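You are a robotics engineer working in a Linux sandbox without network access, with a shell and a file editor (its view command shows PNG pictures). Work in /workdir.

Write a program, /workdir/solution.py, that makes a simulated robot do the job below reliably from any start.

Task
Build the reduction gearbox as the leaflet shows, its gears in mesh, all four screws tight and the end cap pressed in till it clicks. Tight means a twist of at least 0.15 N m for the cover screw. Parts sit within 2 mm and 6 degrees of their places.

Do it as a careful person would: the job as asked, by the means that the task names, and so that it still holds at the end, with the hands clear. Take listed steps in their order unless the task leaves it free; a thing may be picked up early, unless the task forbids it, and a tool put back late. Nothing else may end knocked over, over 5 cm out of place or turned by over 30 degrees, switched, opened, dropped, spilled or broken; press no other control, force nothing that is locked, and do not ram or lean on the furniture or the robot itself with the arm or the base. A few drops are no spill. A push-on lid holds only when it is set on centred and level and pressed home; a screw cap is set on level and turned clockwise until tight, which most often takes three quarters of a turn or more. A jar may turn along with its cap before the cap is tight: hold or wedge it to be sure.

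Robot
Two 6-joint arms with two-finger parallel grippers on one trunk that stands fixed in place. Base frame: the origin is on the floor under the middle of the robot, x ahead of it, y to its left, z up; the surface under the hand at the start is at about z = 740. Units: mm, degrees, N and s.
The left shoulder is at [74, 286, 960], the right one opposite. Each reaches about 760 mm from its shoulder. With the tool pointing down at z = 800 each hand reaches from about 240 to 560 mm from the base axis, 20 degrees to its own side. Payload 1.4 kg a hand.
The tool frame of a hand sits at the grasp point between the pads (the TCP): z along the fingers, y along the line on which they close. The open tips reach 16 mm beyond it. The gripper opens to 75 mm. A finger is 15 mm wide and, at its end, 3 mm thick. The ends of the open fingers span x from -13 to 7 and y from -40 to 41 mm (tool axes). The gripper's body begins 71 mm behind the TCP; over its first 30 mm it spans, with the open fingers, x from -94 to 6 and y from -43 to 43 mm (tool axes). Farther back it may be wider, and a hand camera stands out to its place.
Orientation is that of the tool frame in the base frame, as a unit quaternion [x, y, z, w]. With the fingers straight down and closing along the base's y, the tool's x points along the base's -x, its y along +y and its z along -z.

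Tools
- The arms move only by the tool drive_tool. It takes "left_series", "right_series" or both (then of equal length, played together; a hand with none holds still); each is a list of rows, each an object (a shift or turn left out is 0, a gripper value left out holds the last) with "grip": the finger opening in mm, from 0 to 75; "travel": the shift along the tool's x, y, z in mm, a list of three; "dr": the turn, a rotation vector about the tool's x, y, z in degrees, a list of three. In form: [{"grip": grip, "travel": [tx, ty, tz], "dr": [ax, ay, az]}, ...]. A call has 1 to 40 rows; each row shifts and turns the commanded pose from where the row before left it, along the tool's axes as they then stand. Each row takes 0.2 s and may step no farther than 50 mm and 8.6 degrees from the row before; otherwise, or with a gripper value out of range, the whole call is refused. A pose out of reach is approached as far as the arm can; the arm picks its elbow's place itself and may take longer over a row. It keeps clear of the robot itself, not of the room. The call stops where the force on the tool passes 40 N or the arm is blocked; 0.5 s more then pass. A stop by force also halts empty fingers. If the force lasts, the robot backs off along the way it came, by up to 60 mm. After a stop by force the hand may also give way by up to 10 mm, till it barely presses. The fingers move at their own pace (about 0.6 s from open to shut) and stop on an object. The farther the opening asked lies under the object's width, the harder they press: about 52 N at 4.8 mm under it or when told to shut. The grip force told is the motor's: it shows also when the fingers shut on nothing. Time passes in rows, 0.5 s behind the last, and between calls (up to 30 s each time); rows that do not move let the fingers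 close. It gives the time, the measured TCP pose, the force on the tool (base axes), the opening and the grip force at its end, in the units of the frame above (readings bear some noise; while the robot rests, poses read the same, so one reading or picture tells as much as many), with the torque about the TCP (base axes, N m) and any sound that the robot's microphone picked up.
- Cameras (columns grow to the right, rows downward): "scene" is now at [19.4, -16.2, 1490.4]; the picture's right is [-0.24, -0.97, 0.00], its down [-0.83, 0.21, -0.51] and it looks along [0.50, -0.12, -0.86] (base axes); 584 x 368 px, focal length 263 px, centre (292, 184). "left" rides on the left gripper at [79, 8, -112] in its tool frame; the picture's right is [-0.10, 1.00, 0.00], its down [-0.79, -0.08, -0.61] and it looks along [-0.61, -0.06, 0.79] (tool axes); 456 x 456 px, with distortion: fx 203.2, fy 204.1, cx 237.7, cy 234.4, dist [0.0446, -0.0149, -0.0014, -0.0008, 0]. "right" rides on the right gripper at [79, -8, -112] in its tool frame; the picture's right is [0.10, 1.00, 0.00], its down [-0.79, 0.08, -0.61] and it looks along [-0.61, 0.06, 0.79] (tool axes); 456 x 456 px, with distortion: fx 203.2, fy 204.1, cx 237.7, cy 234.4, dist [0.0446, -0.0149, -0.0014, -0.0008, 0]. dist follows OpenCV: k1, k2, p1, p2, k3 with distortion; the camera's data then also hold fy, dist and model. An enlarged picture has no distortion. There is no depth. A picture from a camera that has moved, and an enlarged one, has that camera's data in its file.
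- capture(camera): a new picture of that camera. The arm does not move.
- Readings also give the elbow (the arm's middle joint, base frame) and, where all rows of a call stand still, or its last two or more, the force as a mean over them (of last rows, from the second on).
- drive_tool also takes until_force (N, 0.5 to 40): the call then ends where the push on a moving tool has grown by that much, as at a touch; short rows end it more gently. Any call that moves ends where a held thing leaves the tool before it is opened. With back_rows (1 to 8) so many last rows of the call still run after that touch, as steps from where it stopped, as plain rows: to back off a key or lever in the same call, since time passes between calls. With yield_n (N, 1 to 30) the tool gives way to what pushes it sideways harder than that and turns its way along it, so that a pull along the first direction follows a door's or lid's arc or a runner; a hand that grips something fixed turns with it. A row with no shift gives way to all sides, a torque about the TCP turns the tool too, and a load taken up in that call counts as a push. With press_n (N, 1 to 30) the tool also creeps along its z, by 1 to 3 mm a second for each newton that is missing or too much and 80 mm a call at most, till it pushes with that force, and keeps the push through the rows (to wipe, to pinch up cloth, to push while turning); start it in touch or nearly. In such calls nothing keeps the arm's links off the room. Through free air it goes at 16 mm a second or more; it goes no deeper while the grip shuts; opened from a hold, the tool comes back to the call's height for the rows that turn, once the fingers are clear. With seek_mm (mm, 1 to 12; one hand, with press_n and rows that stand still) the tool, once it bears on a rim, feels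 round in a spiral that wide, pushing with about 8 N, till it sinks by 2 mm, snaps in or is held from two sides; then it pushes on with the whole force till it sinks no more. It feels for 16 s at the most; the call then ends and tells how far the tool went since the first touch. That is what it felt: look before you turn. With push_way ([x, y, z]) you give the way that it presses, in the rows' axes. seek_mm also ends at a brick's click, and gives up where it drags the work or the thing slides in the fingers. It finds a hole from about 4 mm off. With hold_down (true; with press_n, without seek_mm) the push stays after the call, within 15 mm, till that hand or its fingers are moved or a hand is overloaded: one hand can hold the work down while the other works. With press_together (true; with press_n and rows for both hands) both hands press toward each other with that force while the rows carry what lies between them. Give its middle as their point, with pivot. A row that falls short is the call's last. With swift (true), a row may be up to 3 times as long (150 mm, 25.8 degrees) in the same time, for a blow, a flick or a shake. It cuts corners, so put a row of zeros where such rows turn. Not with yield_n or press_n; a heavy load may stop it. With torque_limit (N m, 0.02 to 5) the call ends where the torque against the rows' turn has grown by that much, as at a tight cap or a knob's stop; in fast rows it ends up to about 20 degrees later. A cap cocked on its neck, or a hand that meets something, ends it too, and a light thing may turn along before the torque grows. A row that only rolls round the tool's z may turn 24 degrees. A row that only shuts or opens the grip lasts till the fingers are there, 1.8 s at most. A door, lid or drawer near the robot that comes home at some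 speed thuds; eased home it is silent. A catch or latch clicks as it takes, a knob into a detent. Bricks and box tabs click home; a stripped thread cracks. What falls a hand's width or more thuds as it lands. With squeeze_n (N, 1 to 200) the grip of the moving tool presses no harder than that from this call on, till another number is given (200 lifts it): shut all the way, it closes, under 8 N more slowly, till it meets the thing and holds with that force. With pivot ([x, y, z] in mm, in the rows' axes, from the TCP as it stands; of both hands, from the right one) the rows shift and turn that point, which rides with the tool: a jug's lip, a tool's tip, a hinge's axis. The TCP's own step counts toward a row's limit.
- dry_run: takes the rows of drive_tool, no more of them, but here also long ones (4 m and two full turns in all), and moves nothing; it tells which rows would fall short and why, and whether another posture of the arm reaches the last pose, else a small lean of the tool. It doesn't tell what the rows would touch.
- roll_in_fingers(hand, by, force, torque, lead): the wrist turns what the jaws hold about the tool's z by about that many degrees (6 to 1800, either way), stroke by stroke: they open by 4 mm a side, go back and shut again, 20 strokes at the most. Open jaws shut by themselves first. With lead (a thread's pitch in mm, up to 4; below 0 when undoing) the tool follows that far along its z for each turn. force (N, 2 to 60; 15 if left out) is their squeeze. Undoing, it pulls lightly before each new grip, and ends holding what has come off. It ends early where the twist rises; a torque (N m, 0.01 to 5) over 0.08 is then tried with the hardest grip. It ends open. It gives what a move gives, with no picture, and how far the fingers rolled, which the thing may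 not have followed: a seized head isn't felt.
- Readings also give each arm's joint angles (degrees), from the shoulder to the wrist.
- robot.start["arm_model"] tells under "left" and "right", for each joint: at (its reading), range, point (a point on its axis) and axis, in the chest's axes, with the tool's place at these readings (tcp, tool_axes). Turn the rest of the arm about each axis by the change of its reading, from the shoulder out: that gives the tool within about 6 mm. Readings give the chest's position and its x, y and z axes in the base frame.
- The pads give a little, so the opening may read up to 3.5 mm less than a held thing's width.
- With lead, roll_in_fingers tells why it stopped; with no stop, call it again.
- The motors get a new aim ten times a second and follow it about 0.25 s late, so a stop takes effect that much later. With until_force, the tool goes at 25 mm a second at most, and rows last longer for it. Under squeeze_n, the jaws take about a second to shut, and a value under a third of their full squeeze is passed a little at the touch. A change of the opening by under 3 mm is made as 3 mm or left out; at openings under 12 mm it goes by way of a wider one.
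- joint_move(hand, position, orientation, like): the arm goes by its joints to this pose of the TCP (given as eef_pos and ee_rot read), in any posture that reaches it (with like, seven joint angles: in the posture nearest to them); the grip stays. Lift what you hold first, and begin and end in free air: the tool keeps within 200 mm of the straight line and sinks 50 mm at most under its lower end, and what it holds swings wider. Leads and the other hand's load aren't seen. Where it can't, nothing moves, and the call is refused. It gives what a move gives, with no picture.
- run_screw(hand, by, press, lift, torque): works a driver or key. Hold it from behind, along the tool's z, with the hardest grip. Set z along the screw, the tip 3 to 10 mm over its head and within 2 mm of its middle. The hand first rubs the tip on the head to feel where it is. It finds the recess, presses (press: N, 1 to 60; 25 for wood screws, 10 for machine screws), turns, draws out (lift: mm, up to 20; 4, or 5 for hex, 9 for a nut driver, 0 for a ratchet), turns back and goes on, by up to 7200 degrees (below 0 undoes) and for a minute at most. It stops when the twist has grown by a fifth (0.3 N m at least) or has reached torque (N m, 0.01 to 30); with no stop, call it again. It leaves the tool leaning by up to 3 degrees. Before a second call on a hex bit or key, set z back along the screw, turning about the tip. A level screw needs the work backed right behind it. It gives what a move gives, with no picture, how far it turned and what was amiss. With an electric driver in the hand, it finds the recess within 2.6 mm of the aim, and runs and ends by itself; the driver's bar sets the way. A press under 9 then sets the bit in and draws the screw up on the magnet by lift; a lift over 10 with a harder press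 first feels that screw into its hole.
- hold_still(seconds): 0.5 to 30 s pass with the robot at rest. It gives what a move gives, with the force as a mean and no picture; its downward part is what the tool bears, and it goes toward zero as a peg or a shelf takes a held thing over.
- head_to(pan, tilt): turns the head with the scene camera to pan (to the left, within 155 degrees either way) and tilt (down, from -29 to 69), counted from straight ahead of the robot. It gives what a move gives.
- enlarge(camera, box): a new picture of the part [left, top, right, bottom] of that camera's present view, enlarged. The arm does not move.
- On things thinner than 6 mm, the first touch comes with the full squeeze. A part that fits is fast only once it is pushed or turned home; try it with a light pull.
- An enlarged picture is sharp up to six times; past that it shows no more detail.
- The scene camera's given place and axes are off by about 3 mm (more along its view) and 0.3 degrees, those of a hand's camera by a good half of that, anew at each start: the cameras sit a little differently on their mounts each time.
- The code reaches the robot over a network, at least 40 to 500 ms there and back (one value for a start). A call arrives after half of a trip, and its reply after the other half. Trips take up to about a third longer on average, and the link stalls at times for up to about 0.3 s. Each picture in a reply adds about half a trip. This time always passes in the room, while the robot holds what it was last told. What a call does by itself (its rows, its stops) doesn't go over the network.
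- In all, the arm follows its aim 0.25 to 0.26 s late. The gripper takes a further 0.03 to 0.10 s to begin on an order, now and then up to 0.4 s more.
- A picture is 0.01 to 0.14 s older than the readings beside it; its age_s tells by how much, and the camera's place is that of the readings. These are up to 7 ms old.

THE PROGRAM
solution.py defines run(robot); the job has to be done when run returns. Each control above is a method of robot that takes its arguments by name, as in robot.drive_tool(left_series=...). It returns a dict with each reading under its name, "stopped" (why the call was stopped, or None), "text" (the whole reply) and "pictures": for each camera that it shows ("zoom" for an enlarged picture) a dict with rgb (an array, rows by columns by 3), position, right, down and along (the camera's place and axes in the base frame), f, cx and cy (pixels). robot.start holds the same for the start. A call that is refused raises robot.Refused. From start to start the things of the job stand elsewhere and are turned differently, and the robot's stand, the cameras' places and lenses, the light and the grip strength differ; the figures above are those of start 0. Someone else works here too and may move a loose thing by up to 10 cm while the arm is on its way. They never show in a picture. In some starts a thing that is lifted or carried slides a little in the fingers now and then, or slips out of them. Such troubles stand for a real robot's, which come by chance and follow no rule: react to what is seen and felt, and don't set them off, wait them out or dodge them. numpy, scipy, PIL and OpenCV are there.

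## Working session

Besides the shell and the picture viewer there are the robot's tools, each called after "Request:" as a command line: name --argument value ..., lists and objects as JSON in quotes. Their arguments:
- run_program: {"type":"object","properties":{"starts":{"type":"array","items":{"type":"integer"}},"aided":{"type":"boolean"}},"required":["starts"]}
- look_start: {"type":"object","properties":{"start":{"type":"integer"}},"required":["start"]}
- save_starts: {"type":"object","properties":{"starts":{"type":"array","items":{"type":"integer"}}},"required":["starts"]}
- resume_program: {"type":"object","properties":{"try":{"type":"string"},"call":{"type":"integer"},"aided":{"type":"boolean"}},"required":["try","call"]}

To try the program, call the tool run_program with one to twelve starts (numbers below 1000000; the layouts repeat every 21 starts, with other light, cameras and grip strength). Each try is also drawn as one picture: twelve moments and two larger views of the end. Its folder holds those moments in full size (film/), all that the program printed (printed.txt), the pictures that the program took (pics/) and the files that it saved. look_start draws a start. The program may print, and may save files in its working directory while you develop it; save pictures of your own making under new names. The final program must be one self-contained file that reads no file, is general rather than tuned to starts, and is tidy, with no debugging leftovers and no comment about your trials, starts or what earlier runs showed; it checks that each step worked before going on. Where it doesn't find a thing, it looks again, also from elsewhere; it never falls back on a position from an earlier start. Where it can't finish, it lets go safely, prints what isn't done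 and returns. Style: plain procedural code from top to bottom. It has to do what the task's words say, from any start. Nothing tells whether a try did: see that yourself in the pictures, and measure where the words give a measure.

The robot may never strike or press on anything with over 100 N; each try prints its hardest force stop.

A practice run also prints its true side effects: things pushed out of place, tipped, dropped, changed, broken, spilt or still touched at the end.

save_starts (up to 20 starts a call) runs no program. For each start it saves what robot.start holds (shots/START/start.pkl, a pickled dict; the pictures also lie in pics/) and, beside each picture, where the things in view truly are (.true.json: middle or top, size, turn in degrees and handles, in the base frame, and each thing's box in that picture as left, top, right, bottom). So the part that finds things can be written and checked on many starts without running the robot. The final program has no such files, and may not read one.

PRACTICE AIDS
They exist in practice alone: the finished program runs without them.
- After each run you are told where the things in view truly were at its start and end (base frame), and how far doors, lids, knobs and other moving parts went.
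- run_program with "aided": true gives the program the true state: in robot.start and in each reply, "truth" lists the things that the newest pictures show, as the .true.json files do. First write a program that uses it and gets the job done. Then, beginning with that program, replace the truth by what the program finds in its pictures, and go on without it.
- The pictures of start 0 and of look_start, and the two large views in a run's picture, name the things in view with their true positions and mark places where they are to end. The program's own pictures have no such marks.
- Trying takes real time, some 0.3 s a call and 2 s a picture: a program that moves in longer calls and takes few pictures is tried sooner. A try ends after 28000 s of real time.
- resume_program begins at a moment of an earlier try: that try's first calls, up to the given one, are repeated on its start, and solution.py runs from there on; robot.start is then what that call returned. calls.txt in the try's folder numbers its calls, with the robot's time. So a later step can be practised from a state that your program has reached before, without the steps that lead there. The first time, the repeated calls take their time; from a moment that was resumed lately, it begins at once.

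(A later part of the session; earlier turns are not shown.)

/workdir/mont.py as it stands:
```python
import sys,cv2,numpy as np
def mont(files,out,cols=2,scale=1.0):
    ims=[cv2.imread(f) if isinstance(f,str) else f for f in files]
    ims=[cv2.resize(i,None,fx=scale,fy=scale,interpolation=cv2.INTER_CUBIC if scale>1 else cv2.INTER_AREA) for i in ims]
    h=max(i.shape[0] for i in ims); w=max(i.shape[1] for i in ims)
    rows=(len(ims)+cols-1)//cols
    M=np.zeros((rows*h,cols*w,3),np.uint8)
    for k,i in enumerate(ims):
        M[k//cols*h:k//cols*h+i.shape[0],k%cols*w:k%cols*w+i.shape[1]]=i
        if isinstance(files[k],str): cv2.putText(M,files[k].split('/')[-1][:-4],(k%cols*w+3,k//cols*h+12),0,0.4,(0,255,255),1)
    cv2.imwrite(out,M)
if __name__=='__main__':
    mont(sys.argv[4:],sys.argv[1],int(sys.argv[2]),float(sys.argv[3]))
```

```bash
cd /workdir; cat src/3_vision.py src/4_survey.py
```

```text
# ---------------------------------------------------------------- fitting outlines to pictures

def pixels(view, points):
    """Where points of the base frame lie in a view."""
    local = apply(inv(view["pose"]), points)
    return local[..., :2] / np.maximum(local[..., 2:], 1) * view["f"] + view["centre"]


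def on_level(view, pixel, height):
    """The points at a height that lie behind pixels."""
    flat = (np.asarray(pixel, float) - view["centre"]) / view["f"]
    rays = np.concatenate([flat, np.ones_like(flat[..., :1])], -1) @ view["pose"][:3, :3].T
    eye = view["pose"][:3, 3]
    return eye + rays * (height - eye[2]) / np.minimum(rays[..., 2:], -1e-3)


def sample(image, at):
    flat = at.reshape(len(at), -1, 2).astype("f4")
    values = cv2.remap(image, flat[..., 0], flat[..., 1], cv2.INTER_LINEAR, borderMode=cv2.BORDER_REPLICATE)
    return values.reshape(at.shape[:-1] + image.shape[2:])


def as_view(picture):
    axes = np.column_stack([picture["right"], picture["down"], picture["along"]])
    rgb = cv2.GaussianBlur(np.asarray(picture["rgb"], "f4"), (0, 0), 0.7)
    return {"rgb": rgb, "f": picture["f"], "centre": np.array([picture["cx"], picture["cy"]]) - 0.5,
            "pose": frame(picture["position"], Rotation.from_matrix(axes).as_matrix()),
            "free": np.ones(rgb.shape[:2], "f4"), "floor": -np.inf}


def hide(view, points):
    """Marks what lies behind the hull of these points as hidden in a view."""
    hull = cv2.convexHull(np.clip(pixels(view, points), -9000, 9000).astype("i4"))
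    cv2.fillConvexPoly(view["free"], hull, 0)
    cv2.polylines(view["free"], [hull], True, 0, 7)


def hide_thing(view, kind, pose):
    for block in SHAPES[kind]["blocks"]:
        hide(view, apply(pose, block_points(block, 4)))


def enlarged(camera, whole, middle, share):
    """A picture of a share of a camera's whole view, round a pixel of it."""
    size = np.array(whole["rgb"].shape[1::-1], float)
    half = size / 2 * np.clip(share, 1 / 6, 1)
    middle = np.clip(middle, half, size - half)
    box = np.r_[middle - half, middle + half].tolist()
    return as_view(call("enlarge", camera=camera, box=box)["pictures"]["zoom"])


def zoom(camera, whole, points):
    at = pixels(whole, points)
    return enlarged(camera, whole, (at.min(0) + at.max(0)) / 2, (np.ptp(at, axis=0) / whole["rgb"].shape[1::-1]).max())


def hand_view(hand, points):
    """What the hand camera sees round the points, with the camera where it truly is."""
    pose = tool(hand)
    camera = pose @ state["mount"][hand]
    view = dict(zoom(hand, dict(state["lens"][hand], pose=camera), points), pose=camera)
    for side in (1, -1):
        finger = finger_points(opening(hand), side)
        for part in (finger[:, 2] >= -11, finger[:, 2] <= -9):
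            hide(view, apply(pose, finger[part]))
    hide(view, apply(pose, block_points((-44, 0, 51, 60, 5, -75, -56), 20)))
    return view


def surround(model, pose, margin):
    """Points that enclose a thing with a margin."""
    points = apply(pose, model["points"][::3])
    return np.vstack([points + margin * way for way in (X, -X, Y, -Y)])


def visible_edges(view, model, pose):
    """The model's edge points that the camera can see, their pixels, normals there and polarities."""
    eye = apply(inv(pose), view["pose"][:3, 3])
    points, tangents, polarity = [model["points"]], [model["tangents"]], [model["polarity"]]
    for radius, bottom, top in model.get("rods", ()):
        z = np.arange(bottom + 0.5, top, 1.0)
        for side in (1, -1):
            angle = np.arctan2(eye[1], eye[0]) + side * np.arccos(min(radius / norm(eye[:2]), 1))
            points.append(np.c_[0 * z + radius * np.cos(angle), 0 * z + radius * np.sin(angle), z])
            tangents.append(np.tile(side * Z, (len(z), 1)))
            polarity.append(0 * z)
    points, tangents, polarity = np.vstack(points), np.vstack(tangents), np.concatenate(polarity)
    at = pixels(view, apply(pose, points))
    along = pixels(view, apply(pose, points + 0.1 * tangents)) - at
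    normals = along[:, ::-1] * [-1, 1] / (norm(along, axis=1)[:, None] + 1e-12)
    keep = apply(pose, points)[:, 2] > view["floor"]
    if "dark" in model:
        steps = np.r_[0.8, 1.6, 2.6, 4:30:2, 30:90:4]
        rays = (eye - points) / norm(eye - points, axis=1)[:, None]
        steps = np.r_[steps, -steps] if model["dark"] else steps
        keep &= distance(model, points[:, None] + steps[:, None] * rays[:, None]).min(1) > -0.05
        if model["dark"]:
            aside = 0.6 * np.c_[normals, 0 * polarity] @ (inv(pose) @ view["pose"])[:3, :3].T
            depth = distance(model, (points + aside)[:, None] + steps[:, None] * rays[:, None]).min(1)
            polarity = np.where(depth > 0, -1, 1)
    return points[keep], at[keep], normals[keep], polarity[keep]


def in_sight(view, at):
    inside = ((at > 3) & (at < np.array(view["rgb"].shape[1::-1]) - 4)).all(1)
    return inside & (sample(view["free"], at[:, None])[:, 0] > 0.5)


def nearest_edges(view, at, normals, polarity, reach):
    """Along each normal: the offset of the likeliest edge in the picture, and a weight for it."""
    offsets = np.arange(-reach - 1.5, reach + 1.6, 0.5)
    line = at[:, None] + offsets[:, None] * normals[:, None]
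    profile = sum(sample(view["rgb"], line + k * normals[:, None, ::-1] * [-1, 1]) for k in (-1, 0, 1)) / 3
    slope, offsets = profile[:, 2:] - profile[:, :-2], offsets[1:-1]
    strength = norm(slope, axis=2) * (slope.sum(2) * polarity[:, None] <= 0)
    peaks = (strength[:, 1:-1] >= strength[:, :-2]) & (strength[:, 1:-1] > strength[:, 2:])
    score = peaks * np.sqrt(strength[:, 1:-1]) * np.exp(-(offsets[1:-1] / reach) ** 2)
    rows, best = np.arange(len(at)), score.argmax(1) + 1
    before, peak, after = (strength[rows, best + k] for k in (-1, 0, 1))
    contrast = peak / (profile[rows, best + 1].mean(1) + 30) * (score.max(1) > 0)
    between = 0.25 * (before - after) / np.minimum(before - 2 * peak + after, -1e-6)
    return offsets[best] + np.clip(between, -0.5, 0.5), np.clip((contrast - 0.035) / 0.12, 0, 1)


def fit(view, model, pose, spread, reaches=(8, 5, 3, 2.5, 2.5)):
    """Refines a pose so that the model's edges meet the picture's, within a spread of six numbers
    along and about the model's axes. Gives the pose and the share of edge points that match."""
    start, stiffness = pose, np.diag(1 / np.square(spread))
    for reach in reaches:
        points, at, normals, polarity = visible_edges(view, model, pose)
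        seen = in_sight(view, at)
        if seen.sum() < max(12, 0.25 * len(seen)):
            return start, 0.0
        points, at, normals, polarity = points[seen], at[seen], normals[seen], polarity[seen]
        offsets, trust = nearest_edges(view, at, normals, polarity, reach)
        goals = at + offsets[:, None] * normals
        for _ in range(4):
            relative = inv(view["pose"]) @ pose
            local = apply(relative, points)
            errors = ((goals - pixels(view, apply(pose, points))) * normals).sum(1)
            slope = np.c_[normals, -(normals * local[:, :2]).sum(1) / local[:, 2]] * view["f"] / local[:, 2:]
            slope = slope @ relative[:3, :3]
            slope = np.c_[slope, np.radians(np.cross(points, slope))]
            weighted = slope.T * trust / (1 + (4 * errors / reach) ** 2) ** 2
            pull = weighted @ errors + stiffness @ untwist(inv(pose) @ start)
            pose = pose @ twist(np.linalg.solve(weighted @ slope + stiffness, pull))
    return pose, float(np.mean((abs(errors) < 1.2) & (trust > 0.1)))


def search(view, model, poses, span):
    """Slides each pose across the picture by up to span mm. Gives the best places, best first."""
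    if "slopes" not in view:
        small = cv2.GaussianBlur(cv2.pyrDown(np.log(view["rgb"] + 30)), (0, 0), 0.8)
        shown = cv2.erode(cv2.resize(view["free"], small.shape[1::-1]), np.ones((3, 3)))
        dx, dy = (cv2.Sobel(small, -1, k, 1 - k) / 8 * shown[..., None] for k in (1, 0))
        maps = []
        for angle in np.arange(16) * np.pi / 8:
            across, along = dx * np.cos(angle) + dy * np.sin(angle), dx * np.sin(angle) - dy * np.cos(angle)
            maps.append([np.clip(edge - 0.7 * abs(along).sum(2), 0, 0.2) for edge in (abs(across).sum(2), -across.sum(2))])
        view["slopes"] = np.array(maps)
    found = []
    for pose in poses:
        _, at, normals, polarity = visible_edges(view, model, pose)
        middle = apply(pose, model["points"].mean(0))
        depth = apply(inv(view["pose"]), middle)[2]
        far = int(span * view["f"] / depth / 2) + 1
        bins = np.round(heading(normals * np.where(polarity < 0, -1, 1)[:, None]) / 22.5).astype(int) % 16
        votes, (rows, columns) = np.zeros((2 * far + 1, 2 * far + 1), "f4"), view["slopes"].shape[2:]
        chosen = slice(None, None, len(at) // 200 + 1)
        for (u, v), way, sign in zip(np.round(at[chosen] / 2).astype(int) - far, bins[chosen], polarity[chosen]):
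            left, top, right, bottom = max(u, 0), max(v, 0), min(u + 2 * far + 1, columns), min(v + 2 * far + 1, rows)
            if left < right and top < bottom:
                votes[top - v:bottom - v, left - u:right - u] += view["slopes"][way, int(sign != 0), top:bottom, left:right]
        shift = 2 * (np.array(np.unravel_index(votes.argmax(), votes.shape))[::-1] - far)
        moved = on_level(view, pixels(view, middle) + shift, middle[2]) - middle
        found.append((votes.max() / max(len(bins[chosen]), 1), frame(moved) @ pose))
    return [pose for _, pose in sorted(found, key=lambda item: -item[0])]


def match(view, model, poses, span, spread, tries=3):
    """The best fit of a model near any of these poses, and its quality."""
    return max((fit(view, model, pose, spread) for pose in search(view, model, poses, span)[:tries]),
               key=lambda result: result[1])


# ---------------------------------------------------------------- the map of the bench
# The map is a view from the head straight down, with one pixel to a millimetre of the bench.

MAP_CORNER, MAP_SIZE = np.array([920, 700]), (740, 1400)
TILES = [(385, 370), (385, 0), (385, -390), (670, 390), (670, 0), (670, -410)]
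RACK_TOP, RACK_SCREW_FOOT = BENCH + 13, BENCH + 4
RESTING_LEANS = {"bearing": (), "cap": (180,), "screw": (78, 180), "pinion": (63, 90, 105),
                 "output": (21, 90, 113), "cluster": (37, 46, 90, 143)}


def cell(points):
    """Column and row in the map under points."""
    return (MAP_CORNER - np.asarray(points)[..., :2])[..., ::-1]


def look_up(grid, points):
    at = np.round(cell(points)).astype(int)
    return grid[np.clip(at[..., 1], 0, MAP_SIZE[0] - 1), np.clip(at[..., 0], 0, MAP_SIZE[1] - 1)]


def paint(grid, points, value, lower=False):
    """Raises (or lowers) the map to a value within the hull of the points."""
    hull = cv2.convexHull(np.round(cell(points)).astype("i4"))
    inside = cv2.fillConvexPoly(np.zeros(MAP_SIZE, "u1"), hull, 1) > 0
    grid[inside] = (np.minimum if lower else np.maximum)(grid[inside], value)


def round_kernel(radius):
    return cv2.getStructuringElement(cv2.MORPH_ELLIPSE, (2 * radius + 1, 2 * radius + 1))


def blobs(mask, least, join=0):
    """The pixels of each connected patch of at least so many, largest first."""
    _, labels, stats, _ = cv2.connectedComponentsWithStats(cv2.dilate(mask.astype("u1"), round_kernel(join)))
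    patches = [np.argwhere((labels == k) & mask)[:, ::-1] for k in np.flatnonzero(stats[:, 4] >= least) if k]
    return sorted((patch for patch in patches if len(patch) >= least), key=len, reverse=True)


def stitch(tiles):
    eye = tiles[0]["pose"][:3, 3]
    view = {"f": eye[2] - BENCH, "centre": cell(eye), "pose": frame(eye, np.column_stack([-Y, -X, -Z])),
            "rgb": np.zeros(MAP_SIZE + (3,), "f4"), "floor": -np.inf}
    ground = on_level(view, np.indices(MAP_SIZE).transpose(1, 2, 0)[..., ::-1], BENCH)
    border = np.zeros(MAP_SIZE)
    for tile in tiles:
        at = pixels(tile, ground)
        inner = np.minimum(at, np.array(tile["rgb"].shape[1::-1]) - 1 - at).min(-1)
        view["rgb"][inner > border] = sample(tile["rgb"], at)[inner > border]
        border = np.maximum(border, inner)
    view["free"] = (border > 0).astype("f4")
    return view


def colours(view):
    """Masks of the colours that matter, judged against the mat's own colour."""
    logs = np.log(view["rgb"] + 6)
    usual = np.median(logs[220:560:4, 300:1100:4].reshape(-1, 3), axis=0)
    red, green, blue = np.moveaxis(logs - usual, -1, 0)
    light, warm, cool = (red + green + blue) / 3, red - green, blue - green
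    mat, fixture = (abs(warm - 0.02) < 0.12) & (abs(cool) < 0.09) & (light > -1.1), cool > 0.4
    return {"mat": mat, "blue": fixture, "thing": ~mat & ~fixture, "black": ~fixture & (green < -0.85),
            "dark": ~mat & (cool < 0.55) & (green < -0.3),
            "red": (warm > 0.6) & (cool > -0.33 * warm), "brass": (warm > 0.4) & (cool < -0.33 * warm)}


def resting(kind, middle, leaning, azimuth, level=BENCH):
    """The pose of a thing that rests on a level with its middle over a point."""
    model = SHAPES[kind]
    centred = turn(Z, azimuth) @ turn(Y, leaning) @ frame([0, 0, -max(b[6] for b in model["blocks"]) / 2])
    lowest = min(apply(centred, block_points(block, 1))[:, 2].min() for block in model["blocks"])
    return frame([middle[0], middle[1], level - lowest]) @ centred


def resting_poses(kind, middle, level=BENCH):
    return [resting(kind, middle, leaning, azimuth, level) for leaning in RESTING_LEANS[kind]
            for azimuth in np.arange(0.0, 360, 360 if leaning == 180 else 20)]


def middle_of(kind, pose):
    return apply(pose, [0, 0, max(block[6] for block in SHAPES[kind]["blocks"]) / 2])


def rest_spread(kind, pose, height=1.0):
    """How freely a fit may move a resting thing, along and about its own axes."""
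    if kind in ("housing", "cover"):
        return 8, 8, height, 0.3 * height, 0.3 * height, 6
    if lean(pose) < 45 or lean(pose) > 170:
        tip = 4 if kind in ("output", "cluster", "pinion") else 0.5
        return 6, 6, height, tip, tip, 0.01
    return height + 0.5, 6, 6, 10, 2 if kind == "screw" else 6, 0.01


def match_resting(view, kind, poses, span, height=1.0, tries=3):
    fits = [fit(view, SHAPES[kind], pose, rest_spread(kind, pose, height))
            for pose in search(view, SHAPES[kind], poses, span)[:tries]]
    return max(fits, key=lambda result: result[1])


def silhouette(view, blocks, pose):
    inside = np.zeros(view["free"].shape, "u1")
    for block in blocks:
        at = np.round(pixels(view, apply(pose, block_points(block, 2))))
        cv2.fillConvexPoly(inside, cv2.convexHull(at.astype("i4")), 1)
    return inside > 0


def hide_clutter(view, masks):
    """Hides the leaflet and all else that reaches the map's far border. Gives the mat and the clutter's heights."""
    bare = np.zeros(MAP_SIZE, "u1")
    patch = blobs(cv2.morphologyEx(masks["mat"].astype("u1"), cv2.MORPH_OPEN, round_kernel(3)) > 0, 1)[0]
    bare[tuple(patch.T[::-1])] = 1
    mat = cv2.fillConvexPoly(np.zeros(MAP_SIZE, "u1"), cv2.convexHull(patch.astype("i4")), 1)
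    solid = cv2.morphologyEx(((1 - bare) * view["free"]).astype("u1"), cv2.MORPH_OPEN, np.ones((41, 41)))
    labels = cv2.connectedComponents(solid)[1]
    clutter = cv2.dilate((np.isin(labels, labels[:40]) * solid).astype("u1") * mat, round_kernel(6))
    view["free"] *= (1 - clutter) * mat
    return (mat > 0) & (clutter == 0), BENCH + np.minimum(4 * cv2.distanceTransform(clutter, cv2.DIST_L2, 3), 300)


def add_fixtures(view, masks, heights):
    """Enters the key, its stand and the racks in the heights, and hides their fittings. Gives the racks' tops."""
    for patch in blobs(masks["red"] & (view["free"] > 0), 700):
        bar = on_level(view, patch, BENCH + 100)
        paint(heights, bar, BENCH + 114)
        hide(view, bar)
    racks = np.zeros(MAP_SIZE, "u1")
    for patch in blobs(masks["blue"] & (view["free"] > 0), 900, join=6):
        top = RACK_TOP if np.ptp(patch[:, 0]) > 110 else BENCH + 40
        low, high = np.zeros(MAP_SIZE, "u1"), np.zeros(MAP_SIZE, "u1")
        paint(low, on_level(view, patch, BENCH), 1)
        paint(high, on_level(view, patch, top - 3), 1)
        heights[(low & high) > 0] = np.maximum(heights[(low & high) > 0], top)
        if top == RACK_TOP:
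            racks |= low
        else:
            hide(view, on_level(view, patch, BENCH))
    return racks > 0


def find_slab(view, model):
    """Where the gearbox or the loose cover stands on the bench, or None."""
    poses = [standing(560, -60, yaw) for yaw in np.arange(0, 180, 4.0)]
    pose, quality = match(view, model, poses, 480, (8, 8, 3, 1, 1, 6))
    return standing(*pose[:2, 3], heading(pose[:3, 0])) if quality > 0.35 else None


def find_bearings(view, masks):
    radius = np.hypot(*np.indices((35, 35)) - 17)
    seal = ((radius > 8.5) & (radius < 12.3)).astype("f4")
    pattern = (seal - 1.5 * (radius < 6.5) - 0.5 * (radius > 14.5)) / seal.sum()
    votes = cv2.filter2D(masks["red"] * view["free"], -1, pattern.astype("f4"))
    found = []
    while votes.max() > 0.2:
        row, column = np.unravel_index(votes.argmax(), votes.shape)
        found.append(standing(*on_level(view, [column, row], BENCH + 8)[:2]))
        cv2.circle(votes, (int(column), int(row)), 22, 0, -1)
    return found


def find_round(view, masks, kind, patch, racks):
    """The best pose of a round part at a patch of the map, upright or as it may lie, and a score for it."""
    mine = np.zeros(MAP_SIZE, bool)
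    mine[tuple(patch.T[::-1])] = True
    middle = on_level(view, patch.mean(0), BENCH + {"cap": 9, "screw": 7}.get(kind, 24))
    span = 8 if kind in ("cap", "screw") else 22

    def scored(pose, quality):
        blocks = SHAPES[kind]["blocks"]
        core = silhouette(view, [max(blocks, key=lambda block: block[2])], pose)
        filled = 1 - (core & masks["mat"]).sum() / max(core.sum(), 1)
        if kind == "screw":
            filled *= min(1, (core & masks["black"]).sum() / max(core.sum(), 1) / (0.2 if lean(pose) < 45 else 0.6))
        return pose, quality * filled * ((silhouette(view, blocks, pose) & mine).sum() / len(patch)) ** 0.5

    fits = [(None, 0.0)]
    if kind != "screw":
        fits.append(scored(*match_resting(view, kind, [standing(*middle[:2])], span)))
    elif racks[mine].mean() > 0.6:
        foot = frame([*on_level(view, patch.mean(0), RACK_SCREW_FOOT + 19)[:2], RACK_SCREW_FOOT])
        return scored(*match_resting(dict(view, floor=RACK_TOP), kind, [foot], span))
    if fits[-1][1] < 0.62:
        for pose in search(view, SHAPES[kind], resting_poses(kind, middle), span)[:6]:
            pose, score = scored(*fit(view, SHAPES[kind], pose, rest_spread(kind, pose)))
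            fits.append((pose, score - 0.1 * (kind != "screw" or lean(pose) > 170)))
    return max(fits, key=lambda result: result[1])


def find_loose(view, masks, wanted, racks):
    """The round parts that the map shows; wanted tells how many of each kind there should be."""
    found = []

    def add(kind, pose):
        found.append({"kind": kind, "pose": pose})
        hide_thing(view, kind, pose)

    for pose in find_bearings(view, masks)[:wanted["bearing"]]:
        add("bearing", pose)
    for kind, colour, least, most in (("cluster", "brass", 500, 9000), ("output", "thing", 1600, 9000),
                                      ("cap", "dark", 500, 1900), ("pinion", "thing", 450, 3000),
                                      ("screw", "dark", 60, 700)):
        mask = cv2.morphologyEx((masks[colour] * view["free"]).astype("u1"), cv2.MORPH_OPEN, round_kernel(3)) > 0
        patches = [patch for patch in blobs(mask, least, join=3 * (colour == "thing")) 
                   if len(patch) < most and max(norm(patch.mean(0) - cell(arm_base(hand))) < 790 for hand in SIDE)]
        fits = [find_round(view, masks, kind, patch, racks) for patch in patches[:10 * bool(wanted[kind])]]
        for pose, score in sorted(fits, key=lambda result: -result[1])[:wanted[kind]]:
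            if score > 0.35:
                add(kind, pose)
    return found
```

```bash
cd /workdir; cat src/5_motion.py src/6_grasps.py
```

```text
# ---------------------------------------------------------------- keeping clear

MARGINS = {1: np.inf, 3: 3.0, 6: 1.0, 12: 0.3}   # what it costs a grasp to come so near to something


def built():
    """The kinds and poses of the parts that are in the gearbox so far."""
    return [(kind, state["housing"]["pose"] @ seat) for kind, seat in state["built"]]


def obstacles(spare=None):
    """Maps of the heights of everything but one thing, widened by each margin."""
    heights = state["fixtures"].copy()
    things = [(thing["kind"], thing["pose"]) for thing in state["things"] if thing is not spare] + built()
    for kind, pose in sorted(things, key=lambda item: not SHAPES[item[0]]["hollows"]):
        for block in SHAPES[kind]["blocks"]:
            points = apply(pose, block_points(block, 3))
            paint(heights, points, points[:, 2].max())
        for hollow in SHAPES[kind]["hollows"]:
            paint(heights, apply(pose, block_points(hollow, 3)), pose[2, 3] + max(hollow[5], 0), lower=True)
    return {margin: cv2.dilate(heights, round_kernel(margin)) for margin in MARGINS}


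def clearance(heights, poses, points):
    """For each tool pose, by how much the points of the tool frame stay above a map."""
    places = points @ np.swapaxes(poses[..., :3, :3], -1, -2) + poses[..., None, :3, 3]
    return (places[..., 2] - look_up(heights, places)).min(-1)


def hand_points(hand):
    """Points on the hand and on what it holds, in the tool frame."""
    points = [both_fingers(opening(hand)), body_points(hand)]
    if state["held"][hand]:
        thing, grasp = state["held"][hand]
        points += [apply(inv(grasp), block_points(block, 8)) for block in SHAPES[thing["kind"]]["blocks"]]
    return np.vstack(points)


def route(hand, goal):
    """Tool poses up, across at the lowest level that clears everything, and down to the goal."""
    start, points = tool(hand), hand_points(hand)
    heights = obstacles(state["held"][hand] and state["held"][hand][0])[12]
    for level in np.arange(BENCH + 40, BENCH + 300, 15):
        ends = np.array([raised(pose, max(0, level - pose[2, 3])) for pose in (start, goal)])
        joints = np.clip(inverse(hand, ends)[0], LIMITS[:, 0] + [0, 0, 18, 0, 0, 0] + 1, LIMITS[:, 1] - 1)
        if clearance(heights, forward(hand, np.linspace(*joints, 50)), points).min() > 14:
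            break
    path = forward(hand, np.linspace(*joints, 50))
    steps = inv(path[:-1]) @ path[1:]
    pace = max(max(norm(six[:3]) / 44, norm(six[3:]) / 7.8) for six in map(untwist, steps))
    return list(forward(hand, np.linspace(*joints, int(49 * pace) + 2))) + [goal]


def travel(hand, goal, grip=None):
    """Takes a hand to a pose in free air, with the other arm out of its way."""
    for other in SIDE:
        if other != hand:
            park(other)
    state["parked"].discard(hand)
    return drive(hand, route(hand, goal), grip=grip, step=45, rest=1)


def park(hand):
    if hand not in state["parked"]:
        rest = frame([90, 570 * SIDE[hand], 1000]) @ pointing(83 * SIDE[hand], 0)
        drive(hand, route(hand, rest), step=45)
        state["parked"].add(hand)


def viewpoints(hand, target, ranges=(90, 140)):
    """Free tool poses from which the hand camera looks steeply at a point, past the fingers."""
    azimuth = heading(target - arm_base(hand))
    poses = np.array([frame(target) @ pointing(azimuth + aside, tilt) @ frame([-ahead, 0, -far]) for far in ranges
                      for tilt, ahead in ((0, -20), (15, -10), (-20, -20), (30, 10), (45, 35))
                      for aside in (0, 25, -25, 50, -50, 80, -80)])
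    return poses[(room(hand, poses) > 10) & (clearance(obstacles()[12], poses, hand_points(hand)) > 25)]


# ---------------------------------------------------------------- calibration

def calibrate_camera(hand):
    """Finds where the hand camera sits on the gripper, from the outline of the open fingers."""
    points, tangents = [], []
    for side in (1, -1):
        corners = (FINGER_EDGE + Y * opening(hand) / 2) * [1, side, 1]
        for a, b in zip(corners, corners[1:]):
            shares = np.linspace(0.12, 0.88, 24) if norm(b - a) > 5 else np.linspace(0.3, 0.7, 4)
            points.append(a + np.outer(shares, b - a))
            tangents.append(np.tile(side * (b - a) / norm(b - a), (len(shares), 1)))
    model = {"points": np.vstack(points), "tangents": np.vstack(tangents), "polarity": -np.ones(len(np.vstack(points)))}
    lens = dict(state["lens"][hand], pose=state["mount"][hand])
    view = dict(zoom(hand, lens, model["points"] * [1, 1.15, 1]), pose=lens["pose"])
    pose, quality = fit(view, model, np.eye(4), (2, 2, 2, 0.12, 0.12, 0.12), reaches=(14, 12, 8, 5, 3, 2.5))
    if quality > 0.5:
        state["mount"][hand] = inv(pose) @ lens["pose"]
    return quality > 0.5


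def solve_offsets(sightings):
    """Finds the offsets of the joint readings and the housing's pose that agree best with the
    sightings. Gives how far each sighting is off then, in units of the usual scatter."""
    guess, before = state["housing"]["pose"], np.ravel([state["offsets"][hand] for hand in SIDE])

    def unpack(numbers):
        return dict(zip(SIDE, numbers[3:].reshape(2, 6))), guess @ twist(np.r_[numbers[:2], 0, 0, 0, numbers[2]])

    def errors(numbers):
        offsets, housing = unpack(numbers)
        misses = [untwist(inv(housing) @ shifted_joints(hand, read, offsets[hand]) @ seen)
                  for hand, read, seen in sightings]
        return np.r_[(np.array(misses) / [1, 1, 1.3, 0.35, 0.35, 0.25]).ravel(), numbers[:3] / [5, 5, 1], numbers[3:] / 1.7]

    solution = least_squares(errors, np.r_[0, 0, 0, before], loss="soft_l1")
    state["offsets"], pose = unpack(solution.x)
    return pose, abs(solution.fun[:-15]).reshape(-1, 6).max(1)


def calibrate_arms(hands, looks):
    """Looks at the housing from several postures. Gives its pose, if the sightings agree."""
    sightings, pose = [], state["housing"]["pose"]
    for hand in hands:
        poses = viewpoints(hand, apply(pose, Z * FLANGE))
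        if not len(poses):
            return None
        joints, order = inverse(hand, poses)[0], [0]
        while len(order) < looks:
            order.append(norm((joints[:, None] - joints[order]) / [1, 1, 1, 1, 1, 2], axis=2).min(1).argmax())
        for count, index in enumerate(sorted(order, key=lambda k: joints[k, 5])):
            travel(hand, poses[index], grip=75)
            if hand not in state["calibrated"] and calibrate_camera(hand):
                state["calibrated"].add(hand)
            view = hand_view(hand, surround(SHAPES["housing"], pose, 25 if count else 55))
            guesses = [pose @ frame(Z * rise) @ turn(Z, yaw) for rise in (0, -12, 12) for yaw in (0, -4, 4)]
            seen, _ = match(view, SHAPES["housing"], guesses, 25 if count else 55, (15, 15, 15, 4, 4, 4))
            seen, quality = fit(view, SHAPES["housing"], seen, (15, 15, 15, 4, 4, 4))
            if quality > 0.55:
                sightings.append((hand, read_pose(hand), inv(tool(hand)) @ seen))
                pose, misses = solve_offsets(sightings)
        if not sightings or sum(misses[[seen[0] == hand for seen in sightings]] < 4) < looks - 1:
            return None
    return pose


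# ---------------------------------------------------------------- surveying

def head_tiles():
    for hand in SIDE:
        park(hand)
    whole = state["lens"]["scene"]
    return [enlarged("scene", whole, pixels(whole, [x, y, BENCH]), whole["f"] / 950) for x, y in TILES]


def wanted():
    """How many parts of each kind are still loose on the bench."""
    gone = [kind for kind, _ in state["built"]] + [held[0]["kind"] for held in state["held"].values() if held]
    return {kind: count - gone.count(kind) for kind, count in COUNTS.items()}


def survey(tiles):
    """Maps the bench anew from the head camera's pictures."""
    view = stitch([dict(tile, pose=state["head error"] @ tile["pose"]) for tile in tiles])
    masks, housing = colours(view), state["housing"]
    pose = find_slab(view, gearbox_shape())
    if pose is not None:
        housing["pose"] = pose if pose[:3, 0] @ housing["pose"][:3, 0] > 0 else pose @ turn(Z, 180)
    things = [housing] + [held[0] for held in state["held"].values() if held]
    for kind, pose in [("housing", housing["pose"])] + built():
        hide_thing(view, kind, pose)
    pose = find_slab(view, SHAPES["cover"]) if wanted()["cover"] else None
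    if pose is not None:
        things.append({"kind": "cover", "pose": pose})
        hide_thing(view, "cover", pose)
    state["mat"], state["fixtures"] = hide_clutter(view, masks)
    racks = add_fixtures(view, masks, state["fixtures"])
    state["things"] = things + find_loose(view, masks, wanted(), racks)


def get_bearings(choose_hands, looks):
    """Maps the bench, calibrates some arms on the housing, and fits the head camera to them."""
    housing = state["housing"]
    for _ in range(3):
        tiles = head_tiles()
        survey(tiles)
        view = zoom("scene", state["lens"]["scene"], surround(SHAPES["housing"], housing["pose"], 25))
        view["pose"] = state["head error"] @ view["pose"]
        seen, _ = match(view, SHAPES["housing"], [housing["pose"]], 15, (20, 20, 20, 3, 3, 3))
        pose = calibrate_arms(choose_hands(), looks)
        if pose is not None:
            state["head error"] = pose @ inv(seen) @ state["head error"]
            survey(tiles)
            return True
    return False


def wake(robot):
    state.update(robot=robot, read=dict(robot.start), things=[], built=[], parked=set(), calibrated=set(),
                 housing={"kind": "housing", "pose": standing(500, 0, 90)}, held=dict.fromkeys(SIDE),
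                 offsets=dict.fromkeys(SIDE, np.zeros(6)), fixtures=np.full(MAP_SIZE, BENCH + 120, "f4"))
    state["head error"] = np.eye(4)
    state["lens"] = {hand: as_view(robot.start["pictures"][hand]) for hand in SIDE}
    state["mount"] = {hand: inv(read_pose(hand)) @ state["lens"][hand]["pose"] for hand in SIDE}
    call("head_to", pan=0, tilt=58)
    state["lens"]["scene"] = as_view(call("capture", camera="scene")["pictures"]["scene"])


# ---------------------------------------------------------------- choosing grasps

def hold(width, low, tilt, cost=0.0, at=np.eye(4), depth=2.0):
    """A way to hold a thing: the fingers lean by tilt from its axis and reach down to the height low."""
    axes, pad = pointing(0, tilt), np.array([3 * np.clip(tilt / 20, -1, 1), 0, 16 - depth])
    below = min(apply(axes, [[6, 0, 16], [-6, 0, 16]] - pad)[:, 2])
    return {"pose": at @ frame(Z * (low - below)) @ axes @ frame(-pad), "width": width,
            "cost": cost + (tilt / 35) ** 2}


TILTS = (0, 10, 20, 28, 35, 42, -12)
HOLDS = {
    "housing": [hold(11, 22, tilt, at=frame([0, 42.5, 0]) @ turn(Z, way), depth=12) for tilt in TILTS for way in (0, 180)]
    + [hold(12, 24, tilt, 1.5, frame([88, 0, 0]) @ turn(Z, way), depth=12) for tilt in TILTS for way in (90, 270)],
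    "cover": [hold(42, 9, tilt, depth=4) for tilt in TILTS]
    + [hold(16.8, 7.5, tilt, 1, frame([x, 0, 0]) @ turn(Z, 90), depth=4) for tilt in TILTS for x in (22.5, -22.5)],
    "bearing": [hold(28, 2.5, tilt) for tilt in TILTS],
    "cap": [hold(34, 4.5, tilt) for tilt in TILTS],
    "cluster": [hold(17.1, 38.5, tilt, depth=3) for tilt in TILTS],
    "output": [hold(11.6, 56, tilt, depth=9) for tilt in TILTS],
    "pinion": [hold(11.6, 56, tilt, depth=9) for tilt in TILTS],
    "screw": [hold(13, 16.5, tilt) for tilt in TILTS + (48, 55, 62, -25, -35)],
}


def spins(kind):
    """The turns about its own axis that leave a thing the same."""
    return turn(Z, np.arange(0, 360, 180 if SHAPES[kind]["hollows"] else 15))


def effort(hand, poses, width, gap, maps):
    """What it costs to have the hand at tool poses with the fingers a gap wider than shut."""
    reach = np.minimum(room(hand, poses), room(hand, raised(poses, 50)) + 4)
    cost = np.where(reach > 6, np.clip(1 - reach / 40, 0, 1) + abs(inverse(hand, poses)[0][..., 5] / 130) ** 2, np.inf)
    near = np.isfinite(cost)
    fingers = np.vstack([both_fingers(width + 2 * gap), both_fingers(width + 4)])
    extra = np.where(clearance(maps[12], poses[near], body_points(hand)) < 4, np.inf, 0)
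    for margin, price in MARGINS.items():
        extra[clearance(maps[margin], poses[near], fingers) < 0] += price
    cost[near] += extra
    return cost


def best_spins(hand, kind, pose, gap, maps):
    """For each way to hold a thing at a pose: the least cost, and the tool pose in the thing's frame for it."""
    costs, grasps = [], []
    for way in HOLDS[kind]:
        choice = spins(kind) @ way["pose"]
        cost = effort(hand, pose @ choice, way["width"], gap, maps)
        costs.append(cost.min() + way["cost"] / 2)
        grasps.append(choice[cost.argmin()])
    return np.array(costs), grasps


def plan_carry(kind, source, target, maps):
    """The cheapest way for one hand to carry a thing from a pose to another in one grasp."""
    plans = []
    for hand in SIDE:
        putting, releases = best_spins(hand, kind, target, 2.5, maps)
        for gap, price in ((6, 0), (3, 1.5)):
            taking, grasps = best_spins(hand, kind, source, gap, maps)
            k = np.argmin(taking + putting)
            plans.append({"cost": taking[k] + putting[k] + price, "hand": hand, "grasp": grasps[k], "gap": gap,
                          "width": HOLDS[kind][k]["width"], "target": target @ releases[k] @ inv(grasps[k])})
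    return min(plans, key=lambda plan: plan["cost"])


# ---------------------------------------------------------------- looking with the hand camera

def holding(hand):
    """The kind of the thing in a hand, and its pose."""
    thing, grasp = state["held"][hand]
    return thing["kind"], tool(hand) @ inv(grasp)


def look(hand, model, pose, span, spread, before=()):
    """Where the hand camera finds a thing that is expected at a pose behind others, or None."""
    view = hand_view(hand, surround(model, pose, span + 4))
    for other in before:
        hide_thing(view, *other)
    pose, quality = match(view, model, [pose], span, spread)
    return pose if quality > 0.45 else None


def look_in_hand(hand):
    """Measures how the thing sits in the fingers. Tells whether it is there."""
    kind, pose = holding(hand)
    seen = look(hand, SHAPES[kind], pose, 5, (2, 2, 2, 3, 3, 1.5 if SHAPES[kind]["hollows"] else 0.01))
    if seen is not None:
        state["held"][hand] = state["held"][hand][0], inv(seen) @ tool(hand)
    return seen is not None


def look_at_gearbox(hand, span):
    """The housing's pose as a hand camera sees it now, or None."""
    before = [holding(hand)] if state["held"][hand] else []
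    seen = look(hand, gearbox_shape(), state["housing"]["pose"], span, (6, 6, 5, 0.7, 0.7, 2), before)
    if seen is not None:
        state["housing"]["pose"] = standing(*apply(seen, Z * FLANGE)[:2], heading(seen[:3, 0]))
    return seen


# ---------------------------------------------------------------- picking and putting

def top_of(kind, pose):
    return max(apply(pose, block_points(block, 3))[:, 2].max() for block in SHAPES[kind]["blocks"])


def pick(thing, plan):
    """Grasps a thing. Tells whether the fingers have closed on it."""
    hand, kind, grasp, pose = plan["hand"], thing["kind"], plan["grasp"], thing["pose"]
    above = top_of(kind, pose) - apply(pose @ grasp, both_fingers(0))[:, 2].min()
    travel(hand, raised(pose @ grasp, above + 35), grip=plan["width"] + 2 * plan["gap"])
    for span in (24, 6, 4):
        pose = look(hand, SHAPES[kind], pose, span, rest_spread(kind, pose, height=4))
        if pose is None:
            return False
        goal = raised(pose @ grasp, above + 6)
        if span < 24 and norm((goal - tool(hand))[:2, 3]) < 1.5:
            break
        drive(hand, [goal], rest=1)
    drive(hand, [pose @ grasp], step=10, rest=1)
    set_grip(hand, 0)
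    state["held"][hand] = thing, inv(pose) @ tool(hand)
    return abs(opening(hand) - plan["width"] + 1) < 3


def align(hand, seat, height, tolerance=0.7, looks=4):
    """Brings the held thing to a height over its seat in the gearbox. Gives the tool's pose for the seat."""
    for count in range(looks):
        housing = look_at_gearbox(hand, 6)
        if housing is None:
            return None
        seated = housing @ seat @ state["held"][hand][1]
        goal = housing @ raised(seat, height) @ state["held"][hand][1]
        miss = (goal @ inv(state["held"][hand][1]) - holding(hand)[1])[:3, 3]
        log("  miss", miss, untwist(goal @ inv(tool(hand)))[3:])
        if count == looks - 1 or norm(miss[:2]) < tolerance and abs(miss[2]) < 3:
            return seated
        drive(hand, [goal], step=12, rest=1)
```

```bash
cd /workdir; cat tests/log.py tests/a.py dev.py show.py
```

```text
# ======== practice-only logging
import pickle, time, os, traceback
np.set_printoptions(suppress=True, precision=2, linewidth=200)
DEV = {"n": 0, "fits": [], "truth": {}}
def log(*a): print("[%d %.0fs]" % (DEV["n"], state["read"].get("clock", 0)), *a, file=open("log.txt", "a"))
_call = call
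def call(control, **k):
    DEV["n"] += 1
    r = _call(control, **k)
    for t in r.get("truth") or []: DEV["truth"].setdefault(t["name"], []).append(t)
    if r.get("stopped"): log("STOP", control, r["stopped"])
    return r
_enlarged = enlarged
def enlarged(*a):
    v = _enlarged(*a); v["n"] = DEV["n"]; return v
_fit = fit
def fit(view, model, pose, *a, **k):
    r = _fit(view, model, pose, *a, **k)
    if "n" in view:
        kind = [n for n, m in SHAPES.items() if m is model]
        DEV["fits"].append((view["n"], kind[0] if kind else list(state["built"]) if "parts" in model else model, view["pose"], view["f"], view["centre"], r[0], r[1], pose))
    return r
def save(name):
    keep = {k: v for k, v in state.items() if k != "robot"}
    keep["read"] = {k: v for k, v in state["read"].items() if k != "pictures"}
    keep["lens"] = {k: dict(v, rgb=np.zeros(v["rgb"].shape[:2] + (0,)), free=None) for k, v in state["lens"].items()}
    import gzip
    pickle.dump((DEV["n"], keep), gzip.open("%s.pkl.gz" % name, "wb", compresslevel=1))
    log("saved", name)
def restore(robot, path):
    import gzip
    DEV["n"], keep = pickle.load(gzip.open(path, "rb"))
    state.update(keep, robot=robot)
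def guarded(f):
    def run(robot):
        try: f(robot)
        except Exception: log(traceback.format_exc()); print(traceback.format_exc()[-300:])
        finally: pickle.dump(DEV["fits"], open("fits.pkl", "wb"))
    return run
def F(hand, what=""):
    r = state["read"]; log(what, "at", tool(hand)[:3, 3].round(1), "F", r[hand + "_contact_force"], "mean", r.get(hand + "_mean force"), "T", r[hand + "_wrist_torque"], "open", opening(hand), r[hand + "_grip_force"])
def push(hand, shift, n=1, rest=3, spin=(0, 0, 0), **k):
    R = read_pose(hand)[:3, :3]
    return call("drive_tool", **{hand + "_series": [{"travel": (np.array(shift, float) @ R / n).tolist(), "dr": (np.array(spin, float) @ R / n).tolist()}] * n + [{}] * rest}, **k)
def rel(pose, H=None):
    H = state["housing"]["pose"] if H is None else H
    p = inv(H) @ pose
    return "%s lean %.1f" % (p[:3, 3].round(2), lean(p))
_look = look
def look(hand, model, pose, *a, **k):
    r = _look(hand, model, pose, *a, **k)
    log(" look", ([n for n, m in SHAPES.items() if m is model] + ["gearbox"])[0], "q %.2f" % DEV["fits"][-1][6], None if r is None else untwist(inv(pose) @ r))
    return r
def fetch(kind, seat, up=0):
    H = state["housing"]
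    plans = [(plan_carry(kind, t["pose"], H["pose"] @ raised(seat, up), obstacles(t)), t) for t in sorted((t for t in state["things"] if t["kind"] == kind), key=lambda t: norm(t["pose"][:3, 3] - H["pose"][:3, 3]))[:2]]
    plan, thing = min(plans, key=lambda p: p[0]["cost"]); hand = plan["hand"]
    log("PLAN", kind, hand, "%.2f" % plan["cost"], "tilt %.0f" % (180 - lean(plan["grasp"])), thing["pose"][:3, 3])
    seat = raised(inv(H["pose"]) @ plan["target"], -up)
    log("picked", pick(thing, plan), opening(hand), untwist(inv(plan["grasp"]) @ state["held"][hand][1]))
    return hand, thing, seat, plan
def bring(hand, seat, up):
    H = state["housing"]
    travel(hand, raised(H["pose"] @ seat @ state["held"][hand][1], up))
    log("in hand", look_in_hand(hand), opening(hand))
    look_at_gearbox(hand, 20)
def let_go(hand, thing, seat, width, up):
    set_grip(hand, width + 5); state["held"][hand] = None
    state["things"] = [t for t in state["things"] if t is not thing]; state["built"].append((thing["kind"], seat))
    drive(hand, [raised(tool(hand), up)], step=15, rest=1)
def check(hand, kind, seat):
    Hs = look_at_gearbox(hand, 6)
    if Hs is None: return
    p = look(hand, SHAPES[kind], Hs @ seat, 5, (2, 2, 4, 5, 5, .01))
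    if p is not None: log("RESULT", kind, rel(p, Hs), "want", seat[:3, 3])
@guarded
def run(robot):
    restore(robot, "/workdir/runs/014_start%s/cal.pkl.gz" % os.getcwd().split("start")[1])
    for x in (0, 45, -45):
        hand, thing, seat, plan = fetch("bearing", frame([x, 0, POCKET_FLOOR]), 5)
        bring(hand, seat, 62)
        align(hand, seat, 55, 2, 2)
        S = align(hand, seat, 10)
        drive(hand, [raised(S, 2.5)], step=4, rest=2); F(hand, "down"); log("part at", rel(holding(hand)[1]))
        let_go(hand, thing, seat, 28, 60); check(hand, "bearing", seat)
    save("bearings")
    for kind, x in (("output", 45), ("cluster", 0), ("pinion", -45)):
        hand, thing, seat, plan = fetch(kind, frame([x, 0, POCKET_FLOOR]))
        bring(hand, seat, 62)
        align(hand, seat, 55, 2, 2)
        S = align(hand, seat, 16)
        save("over_" + kind)
        drive(hand, [raised(S, -2)], step=4, rest=2); F(hand, "down"); log("part at", rel(holding(hand)[1]))
        if kind != "output":
            for a in (14, -14, 0):
                drive(hand, [S @ inv(state["held"][hand][1]) @ turn(Z, a) @ frame(-2 * Z) @ state["held"][hand][1]], rest=1); F(hand, "turn"); log("part at", rel(holding(hand)[1]))
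        let_go(hand, thing, seat, plan["width"] + 4, 50); check(hand, kind, seat)
    save("shafts")
"Development helpers: loads the program's parts without its run()."
import glob,pickle,sys,time
for _f in sorted(glob.glob('/workdir/src/[0-8]*.py')): exec(compile(open(_f).read(),_f,'exec'))
from mont import mont
np.set_printoptions(suppress=True,precision=2,linewidth=170)
def draw(view,items,k=1,gamma=.7):
    im=(255*(np.clip(view['rgb'][:,:,::-1],0,255)/255)**gamma).astype('u1')
    im=cv2.resize(im,None,fx=k,fy=k,interpolation=cv2.INTER_CUBIC)
    for kind,pose in items:
        _,at,n,pol=visible_edges(view,SHAPES[kind] if isinstance(kind,str) else kind,pose)
        for u,s in zip((at+.5)*k-.5,in_sight(view,at)):
            if abs(u).max()<5000: cv2.circle(im,tuple((u*16).astype(int)),9,(0,255,255) if s else (255,0,255),-1,cv2.LINE_AA,4)
    return im

import gzip
def log(*a): print(*a)
def load_state(p):
    n,k=pickle.load(gzip.open(glob.glob('/workdir/runs/'+p.replace('_','_start',1)+'.pkl.gz')[0],'rb'));state.update(k);return n
"python show.py RUNDIR n1 n2 ... : overlays the best fits of these calls' pictures -> v/a.png"
from dev import *
import os
def files(run):
    ns=[int(l.split()[0]) for l in open(run+'/calls.txt') if 'enlarge' in l];fs=sorted(glob.glob(run+'/pics/*_zoom.png'),key=lambda f:int(os.path.basename(f).split('_')[0]))
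    return dict(zip(ns[::-1],fs[::-1]))
def model(m):
    if isinstance(m,list): state['built']=m;return gearbox_shape()
    return m
def overlay(run,n,k=1,F=None):
    F=F if F is not None else pickle.load(open(run+'/fits.pkl','rb'))
    f=files(run)[n]
    rgb=cv2.imread(f)[:,:,::-1].astype('f4');mine=[x for x in F if x[0]==n];best={}
    for x in mine:
        key=x[1] if isinstance(x[1],str) else 'other'
        if key not in best or x[6]>=best[key][6]-.03: best[key]=x
    if not mine: im=cv2.resize((255*(rgb[:,:,::-1]/255)**.7).astype('u1'),None,fx=k,fy=k)
    else:
        x=mine[0];view=dict(rgb=rgb,pose=x[2],f=x[3],centre=x[4],free=np.ones(rgb.shape[:2],'f4'),floor=-np.inf)
        im=draw(view,[(model(b[1]),b[5]) for b in best.values()],k)
    cv2.putText(im,'%d '%n+' '.join('%s %.2f'%(key,b[6]) for key,b in best.items()),(4,14),0,.5,(255,255,255),1,cv2.LINE_AA)
    return im
if __name__=='__main__':
    ims=[];k=1;cols=4
    for a in sys.argv[1:]:
        if a[0]=='k': k=float(a[1:])
        elif a[0]=='c': cols=int(a[1:])
        elif '_' in a: run=glob.glob('runs/'+a.replace('_','_start'))[0]
        elif '-' in a:
            lo,hi=map(int,a.split('-'));ims+=[overlay(run,n,k) for n in range(lo,hi+1) if n in files(run)]
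        else: ims.append(overlay(run,int(a),k))
    mont(ims,'v/a.png',cols,1)
```

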